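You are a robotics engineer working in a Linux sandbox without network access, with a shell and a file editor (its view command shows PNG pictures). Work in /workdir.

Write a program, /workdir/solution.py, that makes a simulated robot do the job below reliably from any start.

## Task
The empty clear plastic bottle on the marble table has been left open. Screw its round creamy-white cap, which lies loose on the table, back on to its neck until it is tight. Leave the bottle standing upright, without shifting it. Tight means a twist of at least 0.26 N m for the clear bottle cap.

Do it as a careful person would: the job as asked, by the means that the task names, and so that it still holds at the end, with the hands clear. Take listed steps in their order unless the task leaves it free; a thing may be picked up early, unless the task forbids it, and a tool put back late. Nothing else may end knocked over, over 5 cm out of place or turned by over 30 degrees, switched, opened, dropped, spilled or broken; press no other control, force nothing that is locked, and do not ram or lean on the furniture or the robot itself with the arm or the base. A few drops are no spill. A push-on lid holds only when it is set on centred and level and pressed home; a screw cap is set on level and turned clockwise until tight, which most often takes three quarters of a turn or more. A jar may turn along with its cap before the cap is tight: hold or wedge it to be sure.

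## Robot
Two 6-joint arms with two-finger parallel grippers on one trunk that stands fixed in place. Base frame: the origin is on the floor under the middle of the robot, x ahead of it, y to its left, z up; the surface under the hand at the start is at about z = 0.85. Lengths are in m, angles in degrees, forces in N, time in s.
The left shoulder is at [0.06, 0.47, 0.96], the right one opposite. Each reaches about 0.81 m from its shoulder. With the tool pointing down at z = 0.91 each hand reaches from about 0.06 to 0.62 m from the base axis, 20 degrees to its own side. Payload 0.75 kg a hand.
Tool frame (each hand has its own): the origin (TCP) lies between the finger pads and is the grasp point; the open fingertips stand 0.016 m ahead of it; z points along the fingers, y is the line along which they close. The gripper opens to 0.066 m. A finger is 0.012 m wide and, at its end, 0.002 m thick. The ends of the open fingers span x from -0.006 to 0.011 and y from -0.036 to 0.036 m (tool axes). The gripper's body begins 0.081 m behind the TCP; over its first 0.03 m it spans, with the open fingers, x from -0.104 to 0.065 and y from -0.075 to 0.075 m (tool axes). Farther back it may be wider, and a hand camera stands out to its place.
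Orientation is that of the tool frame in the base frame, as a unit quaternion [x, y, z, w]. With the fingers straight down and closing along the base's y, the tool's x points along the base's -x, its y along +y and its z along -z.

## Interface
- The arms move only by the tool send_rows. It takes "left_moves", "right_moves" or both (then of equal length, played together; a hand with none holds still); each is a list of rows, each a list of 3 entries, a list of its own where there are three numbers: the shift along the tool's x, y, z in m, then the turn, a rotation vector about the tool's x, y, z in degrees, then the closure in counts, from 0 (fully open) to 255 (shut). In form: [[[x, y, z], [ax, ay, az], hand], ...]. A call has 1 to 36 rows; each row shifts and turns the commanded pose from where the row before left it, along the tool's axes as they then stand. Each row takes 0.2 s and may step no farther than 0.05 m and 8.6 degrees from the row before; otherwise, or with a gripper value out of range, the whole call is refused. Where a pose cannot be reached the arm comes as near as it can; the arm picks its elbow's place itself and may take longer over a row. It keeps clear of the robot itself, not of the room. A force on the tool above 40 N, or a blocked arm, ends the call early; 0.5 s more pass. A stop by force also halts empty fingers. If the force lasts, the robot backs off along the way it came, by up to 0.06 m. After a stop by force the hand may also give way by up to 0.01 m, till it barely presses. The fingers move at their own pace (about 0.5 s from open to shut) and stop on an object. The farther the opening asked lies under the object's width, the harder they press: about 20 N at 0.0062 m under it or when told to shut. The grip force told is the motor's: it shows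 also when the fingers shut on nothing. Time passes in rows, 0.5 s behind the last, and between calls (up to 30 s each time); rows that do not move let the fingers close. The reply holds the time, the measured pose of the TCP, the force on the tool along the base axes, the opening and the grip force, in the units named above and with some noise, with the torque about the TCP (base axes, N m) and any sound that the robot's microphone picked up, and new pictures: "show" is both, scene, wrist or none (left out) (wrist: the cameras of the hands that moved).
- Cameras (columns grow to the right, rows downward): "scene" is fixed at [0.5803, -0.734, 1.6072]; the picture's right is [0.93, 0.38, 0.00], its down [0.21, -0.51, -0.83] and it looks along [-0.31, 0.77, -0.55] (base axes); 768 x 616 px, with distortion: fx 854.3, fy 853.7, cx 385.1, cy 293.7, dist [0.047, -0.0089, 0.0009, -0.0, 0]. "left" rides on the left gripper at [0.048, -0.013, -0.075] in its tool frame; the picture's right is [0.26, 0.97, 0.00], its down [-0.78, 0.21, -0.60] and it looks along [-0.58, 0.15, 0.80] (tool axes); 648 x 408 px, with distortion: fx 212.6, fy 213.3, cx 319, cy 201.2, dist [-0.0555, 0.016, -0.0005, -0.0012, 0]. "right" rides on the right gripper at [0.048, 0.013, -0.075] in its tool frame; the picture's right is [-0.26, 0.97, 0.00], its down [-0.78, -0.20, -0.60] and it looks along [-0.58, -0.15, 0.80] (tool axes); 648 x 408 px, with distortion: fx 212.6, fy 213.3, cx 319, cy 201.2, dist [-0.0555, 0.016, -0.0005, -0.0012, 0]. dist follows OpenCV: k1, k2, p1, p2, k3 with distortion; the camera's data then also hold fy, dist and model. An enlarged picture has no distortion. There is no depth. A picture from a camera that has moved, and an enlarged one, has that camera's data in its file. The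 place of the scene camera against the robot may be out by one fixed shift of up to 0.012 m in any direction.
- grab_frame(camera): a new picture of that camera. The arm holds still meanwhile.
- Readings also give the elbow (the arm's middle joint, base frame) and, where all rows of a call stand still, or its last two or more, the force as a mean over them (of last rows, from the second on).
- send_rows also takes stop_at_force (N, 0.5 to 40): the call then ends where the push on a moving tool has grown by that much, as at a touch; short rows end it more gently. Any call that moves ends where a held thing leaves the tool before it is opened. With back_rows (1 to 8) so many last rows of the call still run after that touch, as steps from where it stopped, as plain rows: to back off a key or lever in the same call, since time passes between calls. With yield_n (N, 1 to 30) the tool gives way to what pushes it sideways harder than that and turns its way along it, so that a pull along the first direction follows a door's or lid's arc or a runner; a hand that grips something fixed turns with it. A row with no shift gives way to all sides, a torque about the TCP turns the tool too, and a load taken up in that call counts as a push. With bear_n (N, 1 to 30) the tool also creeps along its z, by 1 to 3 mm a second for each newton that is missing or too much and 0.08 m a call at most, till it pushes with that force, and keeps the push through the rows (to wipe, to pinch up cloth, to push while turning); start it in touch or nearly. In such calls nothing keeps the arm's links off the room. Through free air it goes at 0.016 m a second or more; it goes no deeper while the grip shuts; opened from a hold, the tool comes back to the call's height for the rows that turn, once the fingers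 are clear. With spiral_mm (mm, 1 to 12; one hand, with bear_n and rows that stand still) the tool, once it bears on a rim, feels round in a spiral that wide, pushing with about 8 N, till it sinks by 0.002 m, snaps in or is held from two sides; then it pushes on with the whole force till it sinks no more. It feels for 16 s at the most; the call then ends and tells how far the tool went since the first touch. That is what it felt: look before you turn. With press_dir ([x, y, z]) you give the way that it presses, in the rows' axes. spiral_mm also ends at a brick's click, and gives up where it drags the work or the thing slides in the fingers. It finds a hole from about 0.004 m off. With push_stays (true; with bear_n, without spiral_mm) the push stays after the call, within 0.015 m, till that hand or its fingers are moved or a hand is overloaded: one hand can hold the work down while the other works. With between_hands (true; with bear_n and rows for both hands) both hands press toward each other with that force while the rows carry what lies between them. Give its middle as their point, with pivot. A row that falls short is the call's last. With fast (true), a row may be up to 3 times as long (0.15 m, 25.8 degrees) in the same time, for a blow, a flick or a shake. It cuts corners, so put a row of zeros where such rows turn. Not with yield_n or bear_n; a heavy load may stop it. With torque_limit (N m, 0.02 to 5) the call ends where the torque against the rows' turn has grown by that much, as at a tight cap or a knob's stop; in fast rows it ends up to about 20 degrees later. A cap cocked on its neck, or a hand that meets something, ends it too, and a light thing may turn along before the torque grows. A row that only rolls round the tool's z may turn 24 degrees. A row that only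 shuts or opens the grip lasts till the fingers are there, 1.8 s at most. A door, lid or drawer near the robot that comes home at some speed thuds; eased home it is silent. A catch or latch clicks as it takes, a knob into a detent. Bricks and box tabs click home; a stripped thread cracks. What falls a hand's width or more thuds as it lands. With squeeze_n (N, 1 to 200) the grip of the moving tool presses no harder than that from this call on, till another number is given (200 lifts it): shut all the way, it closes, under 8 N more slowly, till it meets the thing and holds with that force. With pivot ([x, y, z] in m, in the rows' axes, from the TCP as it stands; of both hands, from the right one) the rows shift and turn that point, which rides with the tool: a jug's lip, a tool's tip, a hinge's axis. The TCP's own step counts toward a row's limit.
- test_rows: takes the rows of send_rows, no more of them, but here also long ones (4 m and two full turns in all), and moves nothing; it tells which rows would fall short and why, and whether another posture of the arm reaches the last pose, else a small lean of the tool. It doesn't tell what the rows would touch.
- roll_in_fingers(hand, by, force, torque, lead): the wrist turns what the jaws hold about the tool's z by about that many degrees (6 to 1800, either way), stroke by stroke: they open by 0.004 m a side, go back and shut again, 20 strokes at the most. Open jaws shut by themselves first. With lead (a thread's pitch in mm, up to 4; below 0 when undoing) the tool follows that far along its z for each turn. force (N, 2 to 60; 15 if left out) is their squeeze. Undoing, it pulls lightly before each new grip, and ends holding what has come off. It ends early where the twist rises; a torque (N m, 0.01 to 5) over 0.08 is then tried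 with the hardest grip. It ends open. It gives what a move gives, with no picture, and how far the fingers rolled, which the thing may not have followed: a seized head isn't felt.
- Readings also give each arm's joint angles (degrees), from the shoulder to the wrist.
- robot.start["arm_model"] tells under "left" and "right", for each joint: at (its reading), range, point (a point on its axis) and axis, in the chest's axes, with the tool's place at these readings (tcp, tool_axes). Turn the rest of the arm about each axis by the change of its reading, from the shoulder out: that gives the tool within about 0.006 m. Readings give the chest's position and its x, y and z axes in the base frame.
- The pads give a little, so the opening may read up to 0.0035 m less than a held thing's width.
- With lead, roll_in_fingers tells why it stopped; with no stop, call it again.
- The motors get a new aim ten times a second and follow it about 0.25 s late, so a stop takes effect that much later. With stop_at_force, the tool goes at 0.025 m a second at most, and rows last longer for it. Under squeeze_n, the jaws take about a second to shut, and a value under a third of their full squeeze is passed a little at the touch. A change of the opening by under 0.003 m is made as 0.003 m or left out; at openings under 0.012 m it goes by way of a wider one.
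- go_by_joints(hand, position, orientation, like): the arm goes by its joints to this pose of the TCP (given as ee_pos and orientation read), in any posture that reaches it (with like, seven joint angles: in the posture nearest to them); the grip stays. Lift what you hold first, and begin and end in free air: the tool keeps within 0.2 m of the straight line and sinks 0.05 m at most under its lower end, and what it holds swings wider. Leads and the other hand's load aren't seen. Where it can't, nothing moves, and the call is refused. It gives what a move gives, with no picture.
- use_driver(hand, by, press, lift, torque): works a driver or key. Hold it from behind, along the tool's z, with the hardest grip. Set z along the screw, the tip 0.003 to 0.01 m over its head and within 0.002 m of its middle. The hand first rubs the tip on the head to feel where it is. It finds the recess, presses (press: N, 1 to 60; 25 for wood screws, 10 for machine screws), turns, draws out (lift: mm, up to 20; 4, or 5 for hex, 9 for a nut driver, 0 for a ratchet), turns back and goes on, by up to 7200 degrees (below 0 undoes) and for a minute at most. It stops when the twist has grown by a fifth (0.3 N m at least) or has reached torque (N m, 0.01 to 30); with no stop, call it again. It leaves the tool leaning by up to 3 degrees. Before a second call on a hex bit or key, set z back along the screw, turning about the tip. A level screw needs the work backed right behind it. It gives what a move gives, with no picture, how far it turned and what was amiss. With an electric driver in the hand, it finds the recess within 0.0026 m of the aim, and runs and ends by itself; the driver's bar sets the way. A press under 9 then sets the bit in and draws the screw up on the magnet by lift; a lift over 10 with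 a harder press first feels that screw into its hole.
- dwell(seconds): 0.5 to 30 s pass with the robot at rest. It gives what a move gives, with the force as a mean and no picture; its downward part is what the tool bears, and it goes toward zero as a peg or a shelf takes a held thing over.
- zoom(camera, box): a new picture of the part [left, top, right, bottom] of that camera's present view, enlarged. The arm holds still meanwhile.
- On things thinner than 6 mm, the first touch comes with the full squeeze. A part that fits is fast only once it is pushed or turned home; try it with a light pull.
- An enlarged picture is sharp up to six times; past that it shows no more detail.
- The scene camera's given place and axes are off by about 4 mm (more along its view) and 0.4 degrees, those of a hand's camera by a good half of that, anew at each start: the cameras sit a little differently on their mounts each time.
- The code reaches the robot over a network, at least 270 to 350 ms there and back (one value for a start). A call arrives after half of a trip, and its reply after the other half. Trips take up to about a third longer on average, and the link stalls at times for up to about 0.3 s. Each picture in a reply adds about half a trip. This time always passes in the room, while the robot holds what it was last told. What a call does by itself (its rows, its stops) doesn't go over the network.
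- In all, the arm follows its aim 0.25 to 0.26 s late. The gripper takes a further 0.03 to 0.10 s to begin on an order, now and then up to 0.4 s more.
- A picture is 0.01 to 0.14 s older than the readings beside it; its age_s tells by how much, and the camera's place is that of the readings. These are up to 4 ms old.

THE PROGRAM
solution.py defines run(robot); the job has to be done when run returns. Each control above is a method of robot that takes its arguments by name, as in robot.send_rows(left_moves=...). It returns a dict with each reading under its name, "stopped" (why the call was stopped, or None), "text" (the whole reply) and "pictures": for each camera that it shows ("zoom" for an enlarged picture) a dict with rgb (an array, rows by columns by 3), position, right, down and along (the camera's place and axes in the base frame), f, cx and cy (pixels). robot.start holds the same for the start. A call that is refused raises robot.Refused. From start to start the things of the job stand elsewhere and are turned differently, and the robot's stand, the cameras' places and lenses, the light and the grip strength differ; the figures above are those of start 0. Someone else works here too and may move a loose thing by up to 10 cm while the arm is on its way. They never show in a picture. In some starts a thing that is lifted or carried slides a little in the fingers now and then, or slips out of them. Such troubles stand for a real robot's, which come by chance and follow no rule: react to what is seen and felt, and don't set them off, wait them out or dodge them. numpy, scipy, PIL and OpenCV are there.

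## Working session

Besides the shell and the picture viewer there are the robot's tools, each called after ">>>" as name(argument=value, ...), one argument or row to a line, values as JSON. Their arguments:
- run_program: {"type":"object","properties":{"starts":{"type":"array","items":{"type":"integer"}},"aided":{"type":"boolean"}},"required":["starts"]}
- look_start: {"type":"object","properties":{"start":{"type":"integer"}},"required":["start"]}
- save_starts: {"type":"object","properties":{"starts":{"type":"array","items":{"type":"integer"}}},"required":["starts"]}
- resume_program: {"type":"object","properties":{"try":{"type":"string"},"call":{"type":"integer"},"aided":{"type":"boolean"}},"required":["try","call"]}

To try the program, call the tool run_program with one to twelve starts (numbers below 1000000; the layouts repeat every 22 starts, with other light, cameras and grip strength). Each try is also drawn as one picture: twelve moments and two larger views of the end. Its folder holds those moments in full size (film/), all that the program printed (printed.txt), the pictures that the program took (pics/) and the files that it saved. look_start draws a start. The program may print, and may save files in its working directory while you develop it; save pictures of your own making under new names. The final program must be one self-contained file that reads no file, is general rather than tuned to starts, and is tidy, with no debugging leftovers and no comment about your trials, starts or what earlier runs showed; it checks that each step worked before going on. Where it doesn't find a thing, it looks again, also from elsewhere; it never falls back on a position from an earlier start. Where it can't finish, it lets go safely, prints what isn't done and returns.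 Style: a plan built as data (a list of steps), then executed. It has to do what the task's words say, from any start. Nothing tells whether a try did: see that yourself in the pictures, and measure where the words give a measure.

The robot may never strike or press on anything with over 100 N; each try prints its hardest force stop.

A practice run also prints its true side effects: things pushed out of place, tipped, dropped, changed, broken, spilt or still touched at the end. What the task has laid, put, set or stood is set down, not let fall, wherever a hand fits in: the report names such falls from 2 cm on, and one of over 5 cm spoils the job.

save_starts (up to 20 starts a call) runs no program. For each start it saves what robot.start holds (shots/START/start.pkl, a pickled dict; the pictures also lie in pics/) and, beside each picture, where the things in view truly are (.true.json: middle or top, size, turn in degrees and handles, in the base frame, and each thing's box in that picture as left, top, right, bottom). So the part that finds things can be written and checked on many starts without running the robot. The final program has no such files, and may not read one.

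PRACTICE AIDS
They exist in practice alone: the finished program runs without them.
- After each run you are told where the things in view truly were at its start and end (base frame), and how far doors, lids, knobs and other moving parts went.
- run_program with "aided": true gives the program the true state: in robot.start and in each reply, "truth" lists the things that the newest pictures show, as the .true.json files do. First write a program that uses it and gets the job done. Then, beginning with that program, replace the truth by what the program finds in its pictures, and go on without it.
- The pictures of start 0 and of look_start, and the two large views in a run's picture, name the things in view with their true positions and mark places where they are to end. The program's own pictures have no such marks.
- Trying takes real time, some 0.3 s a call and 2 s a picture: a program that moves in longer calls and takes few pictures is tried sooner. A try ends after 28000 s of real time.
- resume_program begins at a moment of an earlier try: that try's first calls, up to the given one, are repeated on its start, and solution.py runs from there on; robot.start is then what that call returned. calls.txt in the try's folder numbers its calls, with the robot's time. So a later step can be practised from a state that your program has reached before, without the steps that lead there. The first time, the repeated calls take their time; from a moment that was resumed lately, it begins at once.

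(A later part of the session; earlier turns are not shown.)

```bash
cd /workdir && wc -l src/* && cat src/p5.py
```

```text
   52 src/hook.py
   95 src/p1.py
  358 src/p2.py
  318 src/p3.py
  202 src/p4.py
  741 src/p5.py
    4 src/x1.py
   14 src/x10.py
   15 src/x11.py
   16 src/x12.py
   26 src/x13.py
   14 src/x14.py
   16 src/x2.py
   32 src/x3.py
   17 src/x4.py
   20 src/x5.py
   22 src/x6.py
   16 src/x7.py
   14 src/x8.py
   22 src/x9.py
 2014 total
# ---------------------------------------------------------------- the job

THREAD = 270      # the turn from seated to tight, roughly
TWIST = 0.36      # N m beyond free running; tight is 0.26
NOD = 4           # how far the holder is tipped down to press the bottle on to the table
SHOULDER = 0.053  # the bottle's width where it is held
SHORT = 0.0005    # how far short of the neck the cap is aimed: a hand that presses down strays outward
STEEPEST = 41     # the lean up to which the hand follows a cap that tips in its fingers
AWKWARD = 60      # the planner's cost from which it may pay to move the cap first
SEARCH_CENTRES = [(0.36, 0.0), (0.56, 0.0), (0.3, 0.24), (0.3, -0.24), (0.52, 0.24), (0.52, -0.24)]
HOLDER_ENTRY, HOLDER_WAY = (0.19, 0.2), [(0.075, 0.105), (0.035, 0.1), (0.0, 0.1)]  # standoff and height


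def search_centres(last):
    """Where to look for a thing, beginning at its last place if it has one."""
    centres = [np.array([x, y, TABLE]) for x, y in SEARCH_CENTRES]
    return centres if last is None else [np.r_[last[:2], TABLE], *sorted(centres, key=lambda c: length(c - last))]


class Job:
    def __init__(self, robot):
        self.link = Link(robot)
        self.arms = [Arm(self.link, side) for side in ('left', 'right')]
        self.scene, self.table = Camera(self.link, 'scene'), TableMap()
        self.worker, self.holder = self.arms
        self.bottle = None          # where its foot is
        self.cap = None             # its pose when last seen out of the fingers
        self.carried = None         # its pose in the tool frame, while it is carried
        self.rest = None            # the pose in which a carried cap can be set down
        self.moved = False          # whether the cap has been taken to a better place, or that was tried
        self.turned = 0.0           # how far it has been turned on the neck
        self.offset = np.zeros(3)   # the holder's true place less the one it reads
        self.hold = None            # where the holder reads the bottle's foot to be
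        self.stroke = None          # lean, and first and last heading, of a stroke of the screwing
        self.neck_level = None      # the working hand's levelling over the neck

    def planner(self):
        return Planner(self.arms, self.bottle, self.table.clutter(self.cap))

    def nearer_arm(self, point):
        return min(self.arms, key=lambda arm: length(arm.shoulder - point))

    def work_with(self, arm):
        self.worker, self.holder = self.arms if arm is self.arms[0] else self.arms[::-1]
        self.offset = np.zeros(3)

    # Looking

    def confirm(self, camera, frame, thing, guess, doubt=None):
        """Fit a thing in an enlarged picture of where it is thought to be. Gives the fit or None."""
        doubt = doubt or camera.doubt
        picture = camera.close_up(frame, guess.at(thing.middle), thing.size + 2 * doubt[0])
        fit = fit_near(picture, thing, guess, doubt, tries=6)
        DBG.fit(picture, thing, fit, camera.name)  #DBG
        return fit if fit.score > thing.sure and thing.plausible(picture, fit) else None

    def search(self, camera, thing, centre, reach=0.13):
        """Look for a thing on the table round a centre. Gives the fit or None."""
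        frame = camera.frame()
        self.table.add(frame)
        if not frame.shows(centre + np.vstack([np.zeros(3), np.eye(3), -np.eye(3)]) * reach / 2).any():
            return None
        picture = camera.close_up(frame, centre + thing.middle * UP, reach + thing.size)
        fits = [refine(picture, thing, pose, camera.doubt, 1.0)
                for pose in likely_poses(picture, thing, centre, reach, most=10)]
        DBG('search', thing.name, camera.name, centre, [(round(f.score, 2), round(tilt_of(f.axis))) for f in sorted(fits, key=lambda f: -f.score)][:6])  #DBG
        tried = []
        for fit in best_first(fits):
            if fit.score < 0.6 * thing.sure or len(tried) == 4:
                break
            if all(length(fit.foot - other.foot) > 0.004 or fit.axis @ other.axis < 0.9 for other in tried):
                tried.append(fit)
                if found := self.confirm(camera, frame, thing, fit):
                    return found
        return None

    def spot(self, thing, last):
        """How a thing rests on the table, by the fixed camera; or None."""
        for centre in search_centres(last):
            if fit := self.search(self.scene, thing, centre):
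                place, ray = fit.settled().ground(), fit.foot - self.scene.frame().eye
                return resting(place + ray * (TABLE - place[2]) / ray[2], fit.settled().axis)
        return None

    def scout(self, thing, last):
        """How a thing rests on the table, by the hands' cameras from above."""
        for centre in search_centres(last):
            arm = self.nearer_arm(centre)
            self.travel(arm, *arm.pointing_at(centre + 0.27 * UP - 0.13 * direction(arm.heading(centre))))
            fit = self.search(arm.camera, thing, centre)
            self.park(arm)
            if fit:
                return resting(np.r_[fit.settled().ground()[:2], TABLE], fit.settled().axis)
        raise Failed(f'the {thing.name} is nowhere to be seen')

    def level_by(self, bottle):
        """Level the working hand by a fit of the upright bottle, and note where that is."""
        tcp, correction = self.worker.pose()[0], upright(bottle.axis)
        self.worker.level = correction @ self.worker.level
        self.bottle = tcp + correction @ (bottle.foot - tcp)

    def view_bottle(self, doubt, hidden=None):
        """Look at the bottle from above, past the carried cap if that is `hidden`."""
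        camera, guess = self.worker.camera, Fit(self.bottle, UP)
        picture = camera.close_up(camera.frame(), guess.at(BOTTLE.middle), BOTTLE.size + 2 * doubt[0])
        if hidden is not None:
            picture.hide(hidden.points(CAP_BODY))
        guesses = [guess, *likely_poses(picture, NEAR_BOTTLE, self.bottle, reach=0.045, most=1)]
        fit = best_first(fit_near(picture, NEAR_BOTTLE, guess, doubt, tries=5) for guess in guesses)[0]
        DBG.fit(picture, BOTTLE, fit, 'view')  #DBG
        if fit.score < NEAR_BOTTLE.sure or length((fit.at(MOUTH) - self.bottle) * FLAT) > 0.016:
            raise Failed('the bottle is not where it was', resume='clear the view')
        self.level_by(fit)

    def view_holder(self, doubt):
        """See how far the holder truly stands from where it reads, against the bottle; this also levels it."""
        arm, (position, axes), bottle = self.worker, self.holder.pose(), self.bottle
        guess, opening = position + self.offset, self.holder.read('width')
        fingers = guess + np.vstack([finger_points(opening, side, (0, 10, 20, 35)) for side in (1, -1)]) @ axes.T
        pictures, feet = [], []
        for pose in self.planner().views(arm, fingers, guess + OPEN_HAND @ axes.T):
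            self.travel(arm, *pose)
            self.view_bottle((0.003, 0.003, 1.0))
            picture = arm.camera.close_up(arm.camera.frame(), guess, 0.05 + doubt)
            picture.eye, picture.contrast = picture.eye + bottle - self.bottle, 0.4
            pictures.append(picture)
            feet.append(self.bottle)
            if len(pictures) > 1:
                seen, seen_axes, scores = fit_fingers(pictures, guess, axes, opening, doubt)
                DBG.fingers(pictures, seen, seen_axes, opening, scores, position, axes)  #DBG
                if np.sort(scores)[-2] > (0.4 if len(pictures) < 4 else 0.25):
                    self.bottle = np.mean(feet, 0)
                    self.holder.level = seen_axes @ axes.T @ self.holder.level
                    self.offset = seen + self.bottle - bottle - position
                    self.hold = self.bottle - self.offset
                    return
        raise Failed('the holding hand is not to be seen beside the bottle')

    def sight_cap(self):
        """See from the working hand where the cap lies. Gives how far that is from where it was thought to be."""
        arm, before = self.worker, self.cap
        self.travel(arm, *arm.pointing_at(before.ground() + 0.03 * UP, 0.17))
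        fit = self.search(arm.camera, CAP, before.ground(), reach=0.045)
        if not fit or fit.settled().axis @ before.axis < 0.9:
            raise Failed('the cap is not where it was', resume='clear the view')
        self.cap = fit.settled()
        return self.cap.ground() - before.ground()

    def view_cap(self, doubt):
        """Look at the cap on the table from close by, and note where it is."""
        camera = self.worker.camera
        fit = self.confirm(camera, camera.frame(), NEAR_CAP, self.cap, doubt)
        if not fit:
            raise Failed('the cap is not where it was')
        self.cap = fit.settled()

    def view_seated_cap(self):
        """See the cap level on the neck, and note where it is."""
        camera = self.worker.camera
        for doubt in (0.005, 0.01):
            fit = self.confirm(camera, camera.frame(), NEAR_CAP, self.cap, (doubt, doubt, 2.0))
            if fit and tilt_of(fit.axis) < 8:
                before, self.cap = self.cap, fit.settled()
                if self.turned:  # the holder keeps the bottle between its fingers, but along them it may slide
                    ahead = self.holder.pose()[1][:, 2] * FLAT
                    self.hold = self.hold + ahead * (ahead @ (self.cap.foot - before.foot))
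                return
        raise Failed('the cap is not to be seen level on the upright bottle')

    def note_carried(self, cap, rest):
        position, axes = self.worker.pose()
        self.carried, self.rest = Fit(axes.T @ (cap.foot - position), axes.T @ cap.axis), rest

    def view_astray(self, guess, where):
        """Look closely for a cap that may have tipped or slid far from a guess."""
        camera = self.worker.camera
        picture = camera.close_up(camera.frame(), guess.at(CAP_MIDDLE), CAP.size + 0.015)
        fit = fit_astray(picture, NEAR_CAP, guess)
        DBG.fit(picture, NEAR_CAP, fit, 'astray')  #DBG
        if fit.score < NEAR_CAP.sure:
            raise Failed(f'the cap is not to be seen {where}', resume='clear the view')
        return fit

    def view_carried(self):
        """See how the cap lies in the fingers. Gives its pose in the base frame."""
        self.check_grip()
        camera, (position, axes) = self.worker.camera, self.worker.pose()
        guess = Fit(position + axes @ self.carried.foot, axes @ self.carried.axis)
        fit = (self.confirm(camera, camera.frame(), HELD_CAP, guess, (0.002, 0.002, 3.0))
               or self.view_astray(guess, 'in the fingers'))
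        self.note_carried(fit, self.rest)
        DBG('carried', self.carried.at(0.008), np.degrees(np.arcsin(self.carried.axis[:2])))  #DBG
        return fit

    def view_neck(self):
        """See the neck under the carried cap. Gives how far the cap is from where it is aimed to enter."""
        cap, camera, guess = self.view_carried(), self.worker.camera, Fit(self.bottle, UP)
        picture = camera.close_up(camera.frame(), guess.at(NECK.middle), NECK.size)
        picture.hide(cap.points(CAP_BODY))
        fit = fit_near(picture, NECK, guess, (0.003, 0.001, 0.5), tries=8)
        DBG.fit(picture, NECK, fit, 'neck')  #DBG
        if fit.score < NECK.sure:
            raise Failed('the neck is not to be seen under the cap')
        self.bottle = fit.at(CAP_SEAT) - CAP_SEAT * UP
        miss = cap.at(CAP_MIDDLE) - self.bottle - (MOUTH + CAP_MIDDLE) * UP
        DBG.truth(f'miss {(miss * 1000).round(1)} piv {np.degrees(np.arcsin(self.carried.axis[0])):.0f} ')  #DBG
        return miss + SHORT * direction(self.worker.heading(self.bottle))

    def has_cap(self):
        return self.worker.closure == 255 and abs(self.worker.read('width') - CAP_WIDTH) < 0.003

    def check_grip(self):
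        if not self.has_cap():
            raise Failed('the cap is not in the fingers', resume='clear the view')

    # Moving about

    def rise(self, arm, height=0.2):
        position, axes = arm.pose()
        if position[2] < TABLE + height - 0.01:
            arm.slide(*arm.nearest(np.r_[position[:2], TABLE + height], axes))

    def travel(self, arm, position, axes):
        """Swing a hand to a pose: by a higher way with the cap, or near the bottle or the other arm."""
        other, = (a for a in self.arms if a is not arm)
        things = [other.body(other.joints()) + self.offset * (other is self.holder)]
        obstacles = cKDTree(np.vstack(things + ([] if self.bottle is None else [self.bottle + BOTTLE_SKIN])))
        for height in (0.18, 0.23, 0.27) if self.carried and arm is self.worker else (0, 0.16, 0.19, 0.23, 0.27):
            start, end = (arm.nearest(np.r_[p[:2], max(p[2], TABLE + height)], a) if height else (p, a)
                          for p, a in (arm.pose(), (position, axes)))
            way = np.linspace(arm.posture(*start) if height else arm.joints(), arm.posture(*end), 16)
            gaps = [gap(obstacles, arm.body(joints)) for joints in way]
            if min(gaps) > min(0.026, 0.8 * gaps[0], 0.8 * gaps[-1]):
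                break
        DBG('travel', arm.side, height, np.round([gaps[0], min(gaps), gaps[-1]], 3))  #DBG
        if height:
            self.rise(arm, height)
        arm.swing(*end)
        if end[0][2] > position[2]:
            arm.slide(position, axes)

    def park(self, arm):
        """Take a hand that is in free air up and out to its own side."""
        self.rise(arm)
        self.travel(arm, *arm.pointing_at(np.array([0.24, 0.6 * arm.shoulder[1], TABLE + 0.27])))

    def over(self, position, axes):
        """The pose from which the working hand comes down to one on the table."""
        return self.worker.nearest(position + 0.15 * UP - 0.05 * axes[:, 2] * FLAT, axes)

    def holder_way(self):
        """The holder's way in. It starts by the motors' readings, so that the arm always comes in one posture."""
        position, axes = hold_pose(self.holder, self.bottle, *HOLDER_ENTRY)
        return [(position, self.holder.level @ axes)] + [hold_pose(self.holder, self.hold, *stage) for stage in HOLDER_WAY]

    def has_bottle(self):
        """Whether the holder presses on the shoulder, and so low on it that the cap cannot come down on the fingers."""
        return self.link.pressing and CAP_WIDTH + 0.003 < self.holder.read('width') < OPEN - 0.004

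    def grip_bottle(self):
        """Shut the holder, which is astride the bottle, and press down: else its fingers creep up the slope."""
        holder, lower = self.holder, 0.0
        for _ in range(3):
< truncated lines 286-434 >
...elf, foot):
        """The pose that holds the carried cap level at a place."""
        for more in range(0, 40, 2):
            axes = hand_axes(self.worker.heading(self.bottle), self.carry_lean() + more)
            position = foot + CAP_MIDDLE * UP - axes @ self.carried.at(CAP_MIDDLE)
            if self.worker.reaches(position, axes):
                break
        return position, axes

    def hover_cap(self):
        """Centre the carried cap just over the mouth, by sight. Gives the pose for that."""
        arm = self.worker
        position, axes = self.carry_pose(self.bottle + (MOUTH + 0.004) * UP)
        for _ in range(4):
            arm.go(position, axes, step=0.01)
            miss = self.view_neck()
            position = arm.pose()[0] - miss + 0.004 * UP
            if length(miss[:2]) < 0.0012:
                break
        return position, axes

    def lower_cap(self, position, axes):
        """Lower the hovering cap and press it, centring it anew while it is on the rim. Gives whether it went on."""
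        arm = self.worker
        arm.slide(position - 0.009 * UP, axes, step=0.002)
        DBG('down')  #DBG
        miss = self.view_neck()
        for again in range(3):
            if (again or miss[2] > -0.003) and length(miss[:2]) > 0.0005:
                DBG('recentre')  #DBG
                arm.nudge(-miss * min(1, 0.006 / length(miss[:2])))
            arm.press(seconds=2.4)
            DBG('spiral')  #DBG
            miss = self.view_neck()
            if miss[2] < (CAP_SEAT - MOUTH) / 2 and tilt_of(arm.pose()[1] @ self.carried.axis) < 7:
                return True
        return False

    def cap_stays_on(self):
        """Pull lightly: a seated cap holds fast, and is pressed back; any other comes off."""
        arm, (position, axes) = self.worker, self.worker.pose()
        with suppress(Failed):
            arm.slide(*arm.nearest(position + 0.016 * UP, axes), step=0.005)
        stays = arm.pose()[0][2] - position[2] < 0.0065
        DBG.truth(f'pulled {(arm.pose()[0][2] - position[2]) * 1000:.1f} {arm.read("contact_force")}')  #DBG
        if stays:
            arm.press(seconds=2.4)
        return stays

    def seat_cap(self):
        self.view_bottle((0.004, 0.004, 1.5), hidden=self.view_carried())
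        for _ in range(4):
            if self.carry_lean() > STEEPEST:
                raise Failed('the cap has tipped in the fingers')
            if not self.has_bottle():
                self.grip_bottle()
            if self.lower_cap(*self.hover_cap()) or self.cap_stays_on():
                return
        raise Failed('the cap does not go over the neck')

    def retake_cap(self):
        """Pinch the cap that sits askew on the neck."""
        arm = self.worker
        axes = arm.pointing_at(self.cap.at(CAP_MIDDLE), 0.035)[1]
        self.travel(arm, *arm.nearest(self.cap.at(CAP_MIDDLE) - axes @ PINCH + 0.02 * UP, axes))
        self.cap = self.view_astray(self.cap, 'on the bottle')
        arm.go(self.cap.at(CAP_MIDDLE) - axes @ PINCH, axes, step=0.008, across=0.001, angle=1.5)
        arm.grip(SHUT)
        self.note_carried(self.cap, self.rest)

    def over_seated_cap(self):
        """Let go of the cap and take the hand to where a stroke begins, above it."""
        arm, (lean, first, _) = self.worker, self.stroke
        self.leave_seated_cap()
        arm.level = self.neck_level
        DBG('stroke', *self.stroke)  #DBG
        self.travel(arm, *arm.nearest(*screw_pose(self.cap.foot + 0.035 * UP, first, lean)))

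    def take_seated_cap(self, heading, lean):
        """Come down round the cap on the neck and shut the fingers."""
        arm = self.worker
        arm.slide(*screw_pose(self.cap.foot + 0.016 * UP, heading, lean))
        self.view_seated_cap()
        arm.go(*screw_pose(self.cap.foot, heading, lean), step=0.008, across=0.001, along=0.0015, angle=1.0)
        DBG.truth('before regrip')  #DBG
        arm.grip(SHUT)
        if not self.has_cap():
            raise Failed('the fingers did not get the cap on the neck')

    def turn_seated_cap(self, free):
        """Make one stroke; `free` gathers the torques of free running. Gives whether it met the full twist."""
        arm, (lean, first, last) = self.worker, self.stroke
        self.take_seated_cap(first, lean)
        left, twists, tight = first - last, [0.0], False
        while left > 3 and not tight and self.link.pressing and self.has_cap():
            if free and (self.turned > THREAD - 45 or abs(twists[-1]) > 0.12):
                angle, torque = arm.twist(4, screw_point(lean))
            else:
                angle, torque = arm.twist(min(left, 24), screw_point(lean), torque_limit=0.25)
                free.append(torque)
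            left, self.turned = left - max(angle, 2), self.turned + angle
            twists.append(torque - np.clip(np.median(free), 0, 0.2))
            tight = np.mean(twists[-2:]) > TWIST or twists[-1] > TWIST + 0.12
            DBG.truth(f'turned {self.turned:.0f} torque {torque:.2f} twist {twists[-1]:.2f} holder {self.holder.read("wrist_torque")[2]} w{self.holder.read("width")}')  #DBG
        self.leave_seated_cap()
        return tight

    def leave_seated_cap(self):
        arm = self.worker
        arm.grip(AJAR)
        position, axes = arm.pose()
        arm.slide(*arm.nearest(position + 0.016 * UP, axes))

    # The steps

    def clear_view(self):
        self.put_cap_down()
        self.rise(self.worker)
        self.release_bottle()
        for arm in (self.worker, self.holder):
            self.park(arm)

    def find_bottle(self):
        """The fixed camera may be some cm out: it is shifted to see the bottle where a hand does from close by."""
        seen = self.spot(BOTTLE, self.bottle)
        self.bottle = (seen or self.scout(BOTTLE, self.bottle)).foot
        self.work_with(self.nearer_arm(self.bottle))
        self.survey_bottle()
        self.park(self.worker)
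        if seen and length(error := (self.bottle - seen.foot) * FLAT) > 0.005:
            again = self.spot(BOTTLE, seen.foot)
            if again and length(again.foot - seen.foot) < 0.005:
                self.scene.shift, self.table = self.scene.shift + error, TableMap()
        DBG('scene shift', self.scene.shift)  #DBG

    def find_cap(self):
        last = self.cap and self.cap.ground()
        self.cap = self.spot(CAP, last) or self.scout(CAP, last)
        if last is not None and length(self.cap.ground() - last) < 0.03:  # unmoved: a hand's close look was more exact
            self.cap = resting(last, self.cap.axis)

    def choose_hands(self):
        """Give the cap to the hand that has it easier; if it lies badly for both, move it first."""
        for _ in range(5):
            planner = self.planner()
            cost, arm = planner.worker(self.cap)
            DBG('hands', cost, arm and arm.side, self.cap.ground(), self.cap.axis)  #DBG
            if arm and (self.moved or cost < AWKWARD):
                return self.work_with(arm)
            move = planner.move(self.cap) if any(planner.strokes.values()) else None
            if arm and (move is None or move.cost > cost):
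                return self.work_with(arm)
            if move is None:
                break
            self.moved = True
            DBG('move', move.cost, move.kind, move.arm.side, move.grasp, move.setting, move.result.ground(), move.result.axis)  #DBG
            self.move_cap(move)
            self.clear_view()
            self.find_cap()
        raise Failed('as the things stand, the hands cannot both hold the bottle and bring the cap')

    def survey_bottle(self):
        arm = self.worker
        self.travel(arm, *arm.pointing_at(self.bottle, 0.21))
        fit = self.search(arm.camera, NEAR_BOTTLE, self.bottle, reach=0.045)
        if not fit:
            raise Failed('the bottle is not where it was')
        self.level_by(fit)
        self.travel(arm, *arm.pointing_at(self.bottle, 0.17))
        self.view_bottle((0.003, 0.003, 1.0))

    def measure_neck(self):
        """Find the neck against the hand's roll axis: views from two sides cancel the camera's own error."""
        arm, rows, places, levels = self.worker, [], [], []
        for roll in roll_range(arm):
            self.travel(arm, *arm.pointing_at(self.bottle + 0.04 * UP, 0.11, roll))
            self.view_bottle((0.003, 0.002, 1.0))
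            rows.append(np.c_[np.eye(3), -arm.pose()[1][:, :2]])
            places.append(self.bottle)
            levels.append(arm.level)
        solution = np.linalg.lstsq(np.vstack(rows), np.concatenate(places), rcond=None)[0]
        self.bottle = solution[:3]
        arm.camera.shift[:2] += solution[3:]
        DBG('neck', solution, turn_vector(levels[0]), turn_vector(levels[1]))  #DBG
        arm.level = self.neck_level = Rotation.from_matrix(np.array(levels)).mean().as_matrix()

    def line_up_holder(self):
        """Bring the holder up to the bottle by sight, note its way there, and take it out of the way again."""
        holder, self.hold = self.holder, self.bottle
        holder.level = np.eye(3)
        self.travel(holder, *self.holder_way()[0])
        holder.slide(*self.holder_way()[1])
        self.view_holder(0.01)
        holder.go(*self.holder_way()[2], step=0.012, across=0.002, along=0.004, angle=1.5)
        self.view_holder(0.003)
        for pose in self.holder_way()[1::-1]:
            holder.slide(*pose)
        self.park(holder)

    def pick_cap(self):
        self.put_cap_down()
        self.rise(self.worker, 0.15)
        self.sight_cap()
        planner = self.planner()
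        grasp, self.stroke = planner.fetch(self.worker, self.cap), planner.strokes[self.worker]
        DBG('grasp', grasp and np.round([grasp.cost, grasp.heading, grasp.lean], 1), round(self.worker.heading(self.cap.foot)))  #DBG
        if not grasp:
            raise Failed(f'the {self.worker.side} hand cannot get at the cap', resume='clear the view')
        self.take_cap(grasp)

    def carry_cap(self):
        self.travel(self.worker, *self.carry_pose(lookout(self.worker, self.bottle, self.carry_lean())))
        DBG.truth('over')  #DBG
        self.view_bottle((0.004, 0.004, 1.5), hidden=self.view_carried())

    def hold_bottle(self):
        holder, (far, near, close, astride) = self.holder, self.holder_way()
        self.travel(holder, *far)
        holder.slide(*near)
        holder.go(*close, step=0.012, across=0.002, along=0.004, angle=1.5)
        self.view_bottle((0.004, 0.004, 1.5), hidden=self.view_carried())
        holder.go(*astride, step=0.01, across=0.002, along=0.003, angle=1.5)
        self.grip_bottle()

    def set_cap_on(self):
        """Whatever goes wrong on the way, the cap may be on the neck by then: held fast, or slipped on to it."""
        if not self.carried:
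            self.retake_cap()
        try:
            self.seat_cap()
        except Failed:
            if self.has_cap() and not self.cap_stays_on():
                raise
        self.cap, self.carried, self.turned = Fit(self.bottle + CAP_SEAT * UP, UP), None, 0.0
        DBG.truth('released')  #DBG

    def check_seat(self):
        self.over_seated_cap()
        self.cap = self.view_astray(self.cap, 'on the bottle')
        if tilt_of(self.cap.axis) > 8:
            raise Failed('the cap sits askew')

    def screw_cap(self):
        """Turn stroke by stroke. A thread may bind under one grip, so the next one has to find it tight as well."""
        free, was_tight = [], False
        self.over_seated_cap()
        self.view_seated_cap()
        for _ in range(12):
            if not self.has_bottle():
                self.grip_bottle()
            before = self.turned
            tight = self.turn_seated_cap(free)
            if tight and was_tight and self.turned - before < 20:
                if self.turned < THREAD - 50:
                    raise Failed('the cap jams before it is home')
                return
            was_tight = tight
        raise Failed('the cap does not get tight')

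    def let_go(self):
        arm = self.worker
        arm.grip(OPEN)
        position, axes = arm.pose()
        arm.slide(*arm.nearest(position - 0.04 * axes[:, 2], axes))
        DBG.truth('worker up')  #DBG
        self.release_bottle()
        DBG.truth('holder out')  #DBG

    def withdraw(self):
        self.clear_view()
        DBG.truth('end')  #DBG

    def stand_down(self):
        """Let go of everything and take the hands away, as far as that can be done."""
        for action in (self.put_cap_down, lambda: self.rise(self.worker), self.release_bottle, self.clear_view):
            with suppress(Failed):
                action()


# ---------------------------------------------------------------- the plan

@dataclass(frozen=True)
class Step:
    name: str
    action: Callable
    resume: str  # the step to go on from if this one fails


PLAN = [
    Step('clear the view', Job.clear_view, resume='clear the view'),
    Step('find the bottle', Job.find_bottle, resume='clear the view'),
    Step('find the cap', Job.find_cap, resume='clear the view'),
    Step('choose the hands', Job.choose_hands, resume='clear the view'),
    Step('look the bottle over', Job.survey_bottle, resume='clear the view'),
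    Step('measure the neck', Job.measure_neck, resume='clear the view'),
    Step('line up the holding hand', Job.line_up_holder, resume='clear the view'),
    Step('pick up the cap', Job.pick_cap, resume='pick up the cap'),
    Step('carry the cap to the bottle', Job.carry_cap, resume='clear the view'),
    Step('hold the bottle', Job.hold_bottle, resume='clear the view'),
    Step('set the cap on the neck', Job.set_cap_on, resume='clear the view'),
    Step('see that the cap sits level', Job.check_seat, resume='set the cap on the neck'),
    Step('screw the cap tight', Job.screw_cap, resume='screw the cap tight'),
    Step('let go', Job.let_go, resume='let go'),
    Step('check the result', Job.view_seated_cap, resume='check the result'),
    Step('withdraw the hands', Job.withdraw, resume='withdraw the hands'),
]

FAILURES_PER_STEP, FAILURES_IN_ALL = 5, 14


def run(robot):
    job, names = Job(robot), [step.name for step in PLAN]
    index, failures = 0, Counter()
    while index < len(PLAN):
        step = PLAN[index]
        DBG('==', step.name, job.link.readings['time_s'])  #DBG
        try:
            step.action(job)
            DBG.keep(job, f'k{index}')  #DBG
            index += 1
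        except Failed as failure:
            print(f'Could not {step.name}: {failure}.')
            DBG('FAILED', failure); DBG.truth('')  #DBG
            failures[step.name] += 1
            if failures[step.name] == FAILURES_PER_STEP or sum(failures.values()) == FAILURES_IN_ALL:
                job.stand_down()
                print(f'Not done: {", ".join(names[index:])}.')
                return
            index = names.index(failure.resume or step.resume)
    print('The cap is tight on the upright bottle.')
```

```bash
cd /workdir && cat src/p2.py
```

```text
# ---------------------------------------------------------------- shapes
# A shape is a table of edge points: position, tangent, and a sign that tells which side of the
# edge is the brighter one (0: either).  A round thing's own x axis points at the camera.

def ring(height, radius, count, first=0, last=360, sign=0):
    """Edge points on a level circle, given in mm."""
    angle = np.radians(first + (np.arange(count) + 0.5) / count * (last - first))
    c, s, one = np.cos(angle), np.sin(angle), np.ones(count)
    return np.c_[radius * c / 1000, radius * s / 1000, height * one / 1000, -s, c, 0 * one, sign * one]


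def outline(corners, eye, count, sign=0, cut=None):
    """Edge points on the outline of a convex body, without the edges between `cut` corners."""
    rays = corners - eye
    along = unit(rays.mean(0))
    across = unit(np.cross(along, np.eye(3)[np.argmin(np.abs(along))]))
    flat = np.c_[rays @ across, rays @ np.cross(along, across)] / (rays @ along)[:, None]
    a = cv2.convexHull((flat * 1000).astype(np.float32), returnPoints=False)[:, 0]
    b = np.roll(a, -1)
    if cut is not None:
        keep = ~(cut[a] & cut[b])
        a, b = a[keep], b[keep]
    arc = np.r_[0, np.cumsum(np.linalg.norm(flat[b] - flat[a], axis=1))]
    at = (np.arange(count) + 0.5) / count * arc[-1]
    k = np.searchsorted(arc, at) - 1
    step = corners[b[k]] - corners[a[k]]
    share = (at - arc[k]) / (arc[k + 1] - arc[k])
    return np.c_[corners[a[k]] + step * share[:, None], unit(step), np.full(count, sign)]


BOTTLE_PROFILE = [(0, 33), (1.5, 36.3), (5, 37), (58, 37), (62.5, 36), (66, 34), (89, 19)]
BOTTLE_BODY = np.vstack([ring(h, r, 120)[:, :3] for h, r in BOTTLE_PROFILE])
CAP_BODY = np.vstack([ring(h, r, 120)[:, :3] for h, r in [(0, 21.8), (1, 21.5), (15, 21.4), (16, 20.4)]])
BOTTLE_SKIN = np.vstack([ring(h, np.interp(h, [60, 88], [37, 22]), 24)[:, :3] for h in range(0, 113, 8)])
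PALM = np.vstack([box_points(*box) for box in [
    ((-22, -75, -104), (22, 75, -78)),    # rail
    ((-32, -33, -230), (32, 33, -78)),    # motor and wrist
    ((32, -22, -95), (66, 22, -70)),      # camera
    ((-108, -24, -135), (-32, 24, -81)),  # mount on the other side
]])


def finger_points(opening, side, depths):
    """Points on a finger's cross-sections so many mm behind its tip, in the tool frame."""
    return np.array([[x, side * (opening * 500 + 0.1 * taper + thick), 16 - depth]
                     for depth, taper in zip(depths, np.minimum(depths, 55))
                     for x in (-1 - 0.27 * taper, 4, 9 + 0.22 * taper) for thick in (0, 1.3 + 0.36 * taper)]) / 1000


def hand_body(opening):
    return np.vstack([PALM] + [finger_points(opening, side, range(0, 95, 9)) for side in (1, -1)])


OPEN_HAND, SHUT_HAND = hand_body(OPEN), hand_body(SHUT)


def bottle_edges(eye):
    """Outline, collar, the ring in the base, and the far rim of the mouth."""
    return np.vstack([outline(BOTTLE_BODY, eye, 64), ring(91, 21, 28, -85, 85), ring(95.7, 21, 36),
                      ring(96, 18.5, 20, -80, 80), ring(3, 24.25, 40), ring(112.3, 18.55, 14, 105, 255)])


def bottle_outline_shows(picture, fit):
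    """Whether the bottle's body is there as well: its rings alone also fit the cap."""
    frame = facing(fit.foot, fit.axis, picture.eye)
    edges = outline(BOTTLE_BODY, frame @ (picture.eye - fit.foot), 64)
    return picture.support(edges, fit.foot[None], frame, 0.5)[0] > 0.2


def neck_edges(eye):
    """What a cap over the mouth leaves in view of the bottle: above all, the near side of its collar."""
    return np.vstack([outline(BOTTLE_BODY, eye, 40), ring(91, 21, 36, -90, 90), ring(95.5, 21, 20, -80, 80),
                      ring(96, 18.5, 24, -80, 80), ring(3, 24.25, 32)])


def cap_edges(eye):
    """The bright top or the bright rim round the hollow and, as far as the side shows, its ribs and far end."""
    above = eye[2] - CAP_MIDDLE
    if above > 0:
        parts, far_end = [ring(15.6, 21.2, 48, sign=1)], (0, 21.8)
    else:
        parts, far_end = [ring(0, 21.6, 20, sign=-0.4), ring(0, 20.1, 28, sign=0.4)], (15, 21.4)
    count = int(16 * min(1.0, 2 * (eye[0] - 0.022) / max(abs(above), 1e-3)))
    if count > 4:
        ribs = ring(7, 21.8, count, -50, 50)
        ribs[:, 3:6] = UP
        parts += [ribs, ring(*far_end, count, -65, 65)]
    return np.vstack(parts)


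def cap_shading_fits(picture, fit):
    """Whether the end that the camera faces is dark within its rim just when it should be the hollow one."""
    hollow = (picture.eye - fit.at(CAP_MIDDLE)) @ fit.axis < 0
    rim, within = (picture.brightness(fit.points(ring(0 if hollow else 16, r, 40)[:, :3])) for r in (20.8, 17.5))
    return (rim - within > 0.2) == hollow


def near_cap_edges(eye):
    """Outline and the edges of the end that shows, for close views in which the hand shades the cap."""
    parts = [outline(CAP_BODY, eye, 96)]
    if eye[2] < CAP_MIDDLE:
        parts += [ring(0, 21.6, 24, -60, 60, sign=-0.6), ring(0, 20.2, 64, sign=0.6)]
    elif eye[0] > 0.03:
        parts.append(ring(15.5, 21.0, 24, -60, 60))
    return np.vstack(parts)


def finger_edges(eye, opening):
    """Outline of the two dark wedges that are a hand's fingertips, in the tool frame."""
    fingers = [finger_points(opening, side, (0, 35)) for side in (1, -1)]
    return np.vstack([outline(corners, eye, 60, sign=0.4, cut=corners[:, 2] < 0) for corners in fingers])


@dataclass(frozen=True)
class Thing:
    name: str
    edges: Callable
    key: float           # height of its clearest edges
    middle: float        # height of its middle
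    size: float          # radius of a ball that holds it
    sure: float          # edge score from which a fit counts
    lies: tuple = (UP,)  # the ways its axis may point when it rests on the table
    plausible: Callable = lambda picture, fit: True


BOTTLE = Thing('bottle', bottle_edges, key=0.09, middle=0.058, size=0.055, sure=0.36, plausible=bottle_outline_shows)
NEAR_BOTTLE = replace(BOTTLE, sure=0.22)
NECK = Thing('bottle', neck_edges, key=0.09, middle=0.07, size=0.045, sure=0.13)
CAP = Thing('cap', cap_edges, key=CAP_HEIGHT, middle=CAP_MIDDLE, size=0.026, sure=0.56,
            lies=(UP, -UP), plausible=cap_shading_fits)
NEAR_CAP = Thing('cap', near_cap_edges, key=CAP_HEIGHT, middle=CAP_MIDDLE, size=0.026, sure=0.38)
HELD_CAP = replace(NEAR_CAP, sure=0.48)


# ---------------------------------------------------------------- fitting shapes to pictures

TILE = 0.09  # over so wide a patch a shape looks much the same


class Picture:
    """A picture with its camera, and the directions of its edges."""

    def __init__(self, data, eye, axes, contrast=0.001):
        self.data, self.eye, self.axes, self.contrast = data, eye, axes, contrast
        self.grey = np.log(data['rgb'].astype(np.float32).mean(2) + 25)
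        self.fields, self.mask = {}, np.ones_like(self.grey)

    def pixel(self, points):
        d = self.data
        p = ((np.asarray(points) - self.eye) @ self.axes.T).astype(np.float32)
        depth = np.maximum(p[..., 2], 1e-3)
        a, b = p[..., 0] / depth, p[..., 1] / depth
        if 'dist' in d:
            k1, k2, p1, p2, _ = (float(k) for k in d['dist'])
            r = np.minimum(a * a + b * b, 4)
            k = 1 + r * (k1 + k2 * r)
            a, b = a * k + 2 * p1 * a * b + p2 * (r + 2 * a * a), b * k + p1 * (r + 2 * b * b) + 2 * p2 * a * b
        return np.stack([a * d['f'] + d['cx'], b * d.get('fy', d['f']) + d['cy']], -1).astype(np.float32)

    def shows(self, points):
        pixels = self.pixel(points)
        return ((pixels > 0) & (pixels < self.grey.shape[::-1])).all(-1)

    def brightness(self, points):
        return float(np.median(cv2.remap(self.grey, self.pixel(points)[None], None, cv2.INTER_LINEAR)))

    def scale(self, point):
        """Pixels per metre at a point."""
        return self.data['f'] / max((point - self.eye) @ self.axes[2], 0.02)

    def hide(self, points):
        """Leave out the edges of a convex thing that stands in the way."""
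        hull = cv2.convexHull(self.pixel(points)).round().astype(np.int32)
        cv2.fillConvexPoly(self.mask, hull, 0)
        cv2.polylines(self.mask, [hull], True, 0, 9)

    def field(self, spread):
        """Edge directions without and with their sign; a faint edge counts nearly like a strong one."""
        spread = round(spread * 2) / 2
        if not self.fields:
            smooth = cv2.GaussianBlur(self.grey, (0, 0), 1.0)
            gx, gy = cv2.Sobel(smooth, cv2.CV_32F, 1, 0), cv2.Sobel(smooth, cv2.CV_32F, 0, 1)
            size = np.hypot(gx, gy) + 1e-9
            weight = self.mask / (size + 2 * np.median(size) + self.contrast)
            layers = [(gx * gx - gy * gy) / size, 2 * gx * gy / size, gx, gy]
            self.fields[0] = (np.dstack(layers) * weight[..., None]).astype(np.float32)
        if spread not in self.fields:
            self.fields[spread] = cv2.GaussianBlur(self.fields[0], (0, 0), spread)
        return self.fields[spread]

    def support(self, edges, origins, frames, spread):
        """For each of some like poses of a shape: how well the picture's edges follow it, up to 1."""
        pixels = self.pixel(origins[:, None] + edges[:, :3] @ frames)
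        seen = cv2.remap(self.field(spread), pixels, None, cv2.INTER_LINEAR)
        mid = len(origins) // 2
        ahead = (edges[:, :3] + 3e-4 * edges[:, 3:6]) @ (frames if frames.ndim == 2 else frames[mid])
        tx, ty = unit(self.pixel(origins[mid] + ahead) - pixels[mid] + 1e-6).T
        sign, either = edges[:, 6], 1 - np.abs(edges[:, 6])
        wanted = np.c_[either * (ty * ty - tx * tx), either * -2 * tx * ty, sign * ty, -sign * tx]
        return seen.reshape(len(origins), -1) @ wanted.ravel().astype(np.float32) / len(edges)


@dataclass
class Fit:
    foot: np.ndarray
    axis: np.ndarray = None
    score: float = 0.0

    def at(self, height):
        return self.foot + height * self.axis

    def points(self, body):
        return self.foot + body @ upright(self.axis)

    def upended(self):
        return self.axis[2] < 0

    def settled(self):
        """This pose of the cap with its axis set straight up or down."""
        axis = -UP if self.upended() else UP
        return Fit(self.at(CAP_MIDDLE) - CAP_MIDDLE * axis, axis)

    def ground(self):
        """The point under the cap's middle, level with its lowest one."""
        return self.at(CAP_MIDDLE) - (CAP_MIDDLE * abs(self.axis[2]) + CAP_WIDTH / 2 * length(self.axis[:2])) * UP


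def resting(place, axis):
    """The pose of a thing that rests on a place; only the cap's axis may point elsewhere than up."""
    return Fit(place - Fit(np.zeros(3), axis).ground(), axis)


def best_first(fits):
    return sorted(fits, key=lambda fit: -fit.score)


def facing(foot, axis, eye):
    """Axes, as rows, of a round thing whose x points at the camera."""
    x = eye - foot
    x = unit(x - (x * axis).sum(-1, keepdims=True) * axis)
    return np.stack([x, np.cross(axis, x), np.broadcast_to(axis, x.shape)], -2)


def climb(score, start, spread, seed=0, count=240, rounds=9):
    """Maximise a score by the cross-entropy method."""
    random = np.random.default_rng(seed)
    mean, root = np.array(start, float), np.diag(spread)
    for _ in range(rounds):
        tries = mean + random.standard_normal((count, len(mean))) @ root.T
        tries[count // 2] = mean
        best = tries[np.argsort(-score(tries))[:count // 8]]
        mean = best.mean(0)
        root = np.linalg.cholesky(0.7 * np.cov(best.T) + 0.3 * root @ root.T + 1e-16 * np.eye(len(mean)))
    return mean, float(score(mean[None])[0])


def refine(picture, thing, fit, doubt, blur, seed=0):
    """Improve a pose. `doubt` is how far it may be off across the view, along it, and in tilt."""
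    frame = facing(fit.foot, fit.axis, picture.eye)
    edges = thing.edges(frame @ (picture.eye - fit.foot))
    centre = fit.at(thing.key)
    ray = unit(centre - picture.eye)
    shifts = np.array([frame[1], np.cross(ray, frame[1]), ray])

    def pose(x):
        axis = unit(fit.axis + x[..., 3:] @ frame[:2])
        return centre + x[..., :3] @ shifts - thing.key * axis, axis

    def score(x):
        feet, axes = pose(x)
        return picture.support(edges, feet, facing(feet, axes, picture.eye), blur)

    across, along, tilt = doubt
    best, value = climb(score, np.zeros(5), [across, across, along, np.radians(tilt), np.radians(tilt)], seed)
    return Fit(*pose(best), value)


def fit_near(picture, thing, guess, doubt, tries=4):
    """The best pose near a guess, coarse to fine."""
    blur = max(1.0, 0.0007 * picture.scale(guess.foot))
    fine = (0.0007, min(doubt[1], 0.002), min(doubt[2], 1.0))
    coarse = [refine(picture, thing, guess, doubt, blur, seed) for seed in range(tries)]
    return best_first(refine(picture, thing, fit, fine, 0.5) for fit in coarse)[0]


def fit_astray(picture, thing, guess):
    """The best pose of a thing that may have tipped and slid far from a guess."""
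    random, blur = np.random.default_rng(0), 0.001 * picture.scale(guess.foot)
    starts = [Fit(guess.at(thing.middle) - thing.middle * axis + random.normal(0, 0.005, 3), axis)
              for axis in turn(random.normal(0, 16, (120, 3))) @ guess.axis]
    coarse = best_first(refine(picture, thing, start, (0.003, 0.004, 5.0), blur) for start in starts)
    return best_first(fit_near(picture, thing, fit, (0.002, 0.002, 3.0)) for fit in [guess, *coarse[:6]])[0]


def matches(picture, thing, pose):
    """The three poses that look most like the thing, among those shifted from a pose across its axis."""
    cells = np.arange(-TILE / 2, TILE / 2, 0.003)
    feet = pose.points(np.stack(np.meshgrid(cells, cells, [0]), -1).reshape(-1, 3))
    if picture.shows(feet[::29]).any():
        frame = facing(pose.foot, pose.axis, picture.eye)
        edges = thing.edges(frame @ (picture.eye - pose.foot))
        values = picture.support(edges, feet, frame, 0.0015 * picture.scale(pose.foot))
        for _ in range(3):
            best = np.argmax(values)
            yield Fit(feet[best], pose.axis, values[best])
            values[np.linalg.norm(feet - feet[best], axis=1) < 0.015] = -1


def likely_poses(picture, thing, centre, reach, most):
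    """The poses on the table round a centre that look most like the thing: so many for each way that it may lie."""
    count = int(np.ceil(reach / TILE - 0.5))
    places = [centre + [TILE * i, TILE * j, 0] for i, j in product(range(-count, count + 1), repeat=2)]
    return [fit for axis in thing.lies
            for fit in best_first(f for place in places for f in matches(picture, thing, resting(place, axis)))[:most]]


def fit_fingers(pictures, position, axes, opening, doubt):
    """The pose of a hand whose fingertips the pictures show, and how well each picture bears it out."""
    shapes = [finger_edges(axes.T @ (picture.eye - position), opening) for picture in pictures]

    def supports(x, blur):
        frames = np.swapaxes(turn(x[:, 3:]) @ axes, 1, 2)
        return np.array([p.support(s, position + x[:, :3], frames, blur) for p, s in zip(pictures, shapes)])

    def scorer(blur):
        return lambda x: supports(x, blur).mean(0) - 2e-4 * (x[:, 3:] ** 2).sum(1)

    fits = []
    for seed in range(8):
        x, _ = climb(scorer(10), np.zeros(6), [doubt] * 3 + [1] * 3, seed, count=500)
        x, _ = climb(scorer(3), x, [0.001] * 3 + [1.5] * 3, seed)
        fits.append(climb(scorer(1), x, [0.0004] * 3 + [0.7] * 3, seed))
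    x, _ = max(fits, key=lambda fit: fit[1])
    return position + x[:3], turn(x[3:]) @ axes, supports(x[None], 1)[:, 0]


class TableMap:
    """The parts of the table that have been seen bare: it is white, and the things on it are darker or coloured."""

    def __init__(self):
        xs, ys = np.arange(0.1, 0.8, 0.01), np.arange(-0.6, 0.6, 0.01)
        self.cells = np.stack(np.meshgrid(xs, ys, [TABLE]), -1).reshape(-1, 3)
        self.bare = np.zeros(len(self.cells), bool)

    def add(self, picture):
        rays = self.cells - picture.eye
        seen = picture.shows(self.cells) & (np.hypot(*rays[:, :2].T) < -1.4 * rays[:, 2])
        if seen.any():
            columns, rows = picture.pixel(self.cells[seen]).astype(int).T
            white = cv2.medianBlur(np.ascontiguousarray(picture.data['rgb'].min(2)), 5)[rows, columns]
            self.bare[seen] |= white > 0.6 * np.percentile(white, 90)

    def clutter(self, cap):
        """A k-d tree of the (x, y) that may be taken up by something other than the cap."""
        others = np.linalg.norm(self.cells - cap.ground(), axis=1) > 0.045
        return cKDTree(self.cells[~self.bare & others, :2])
```

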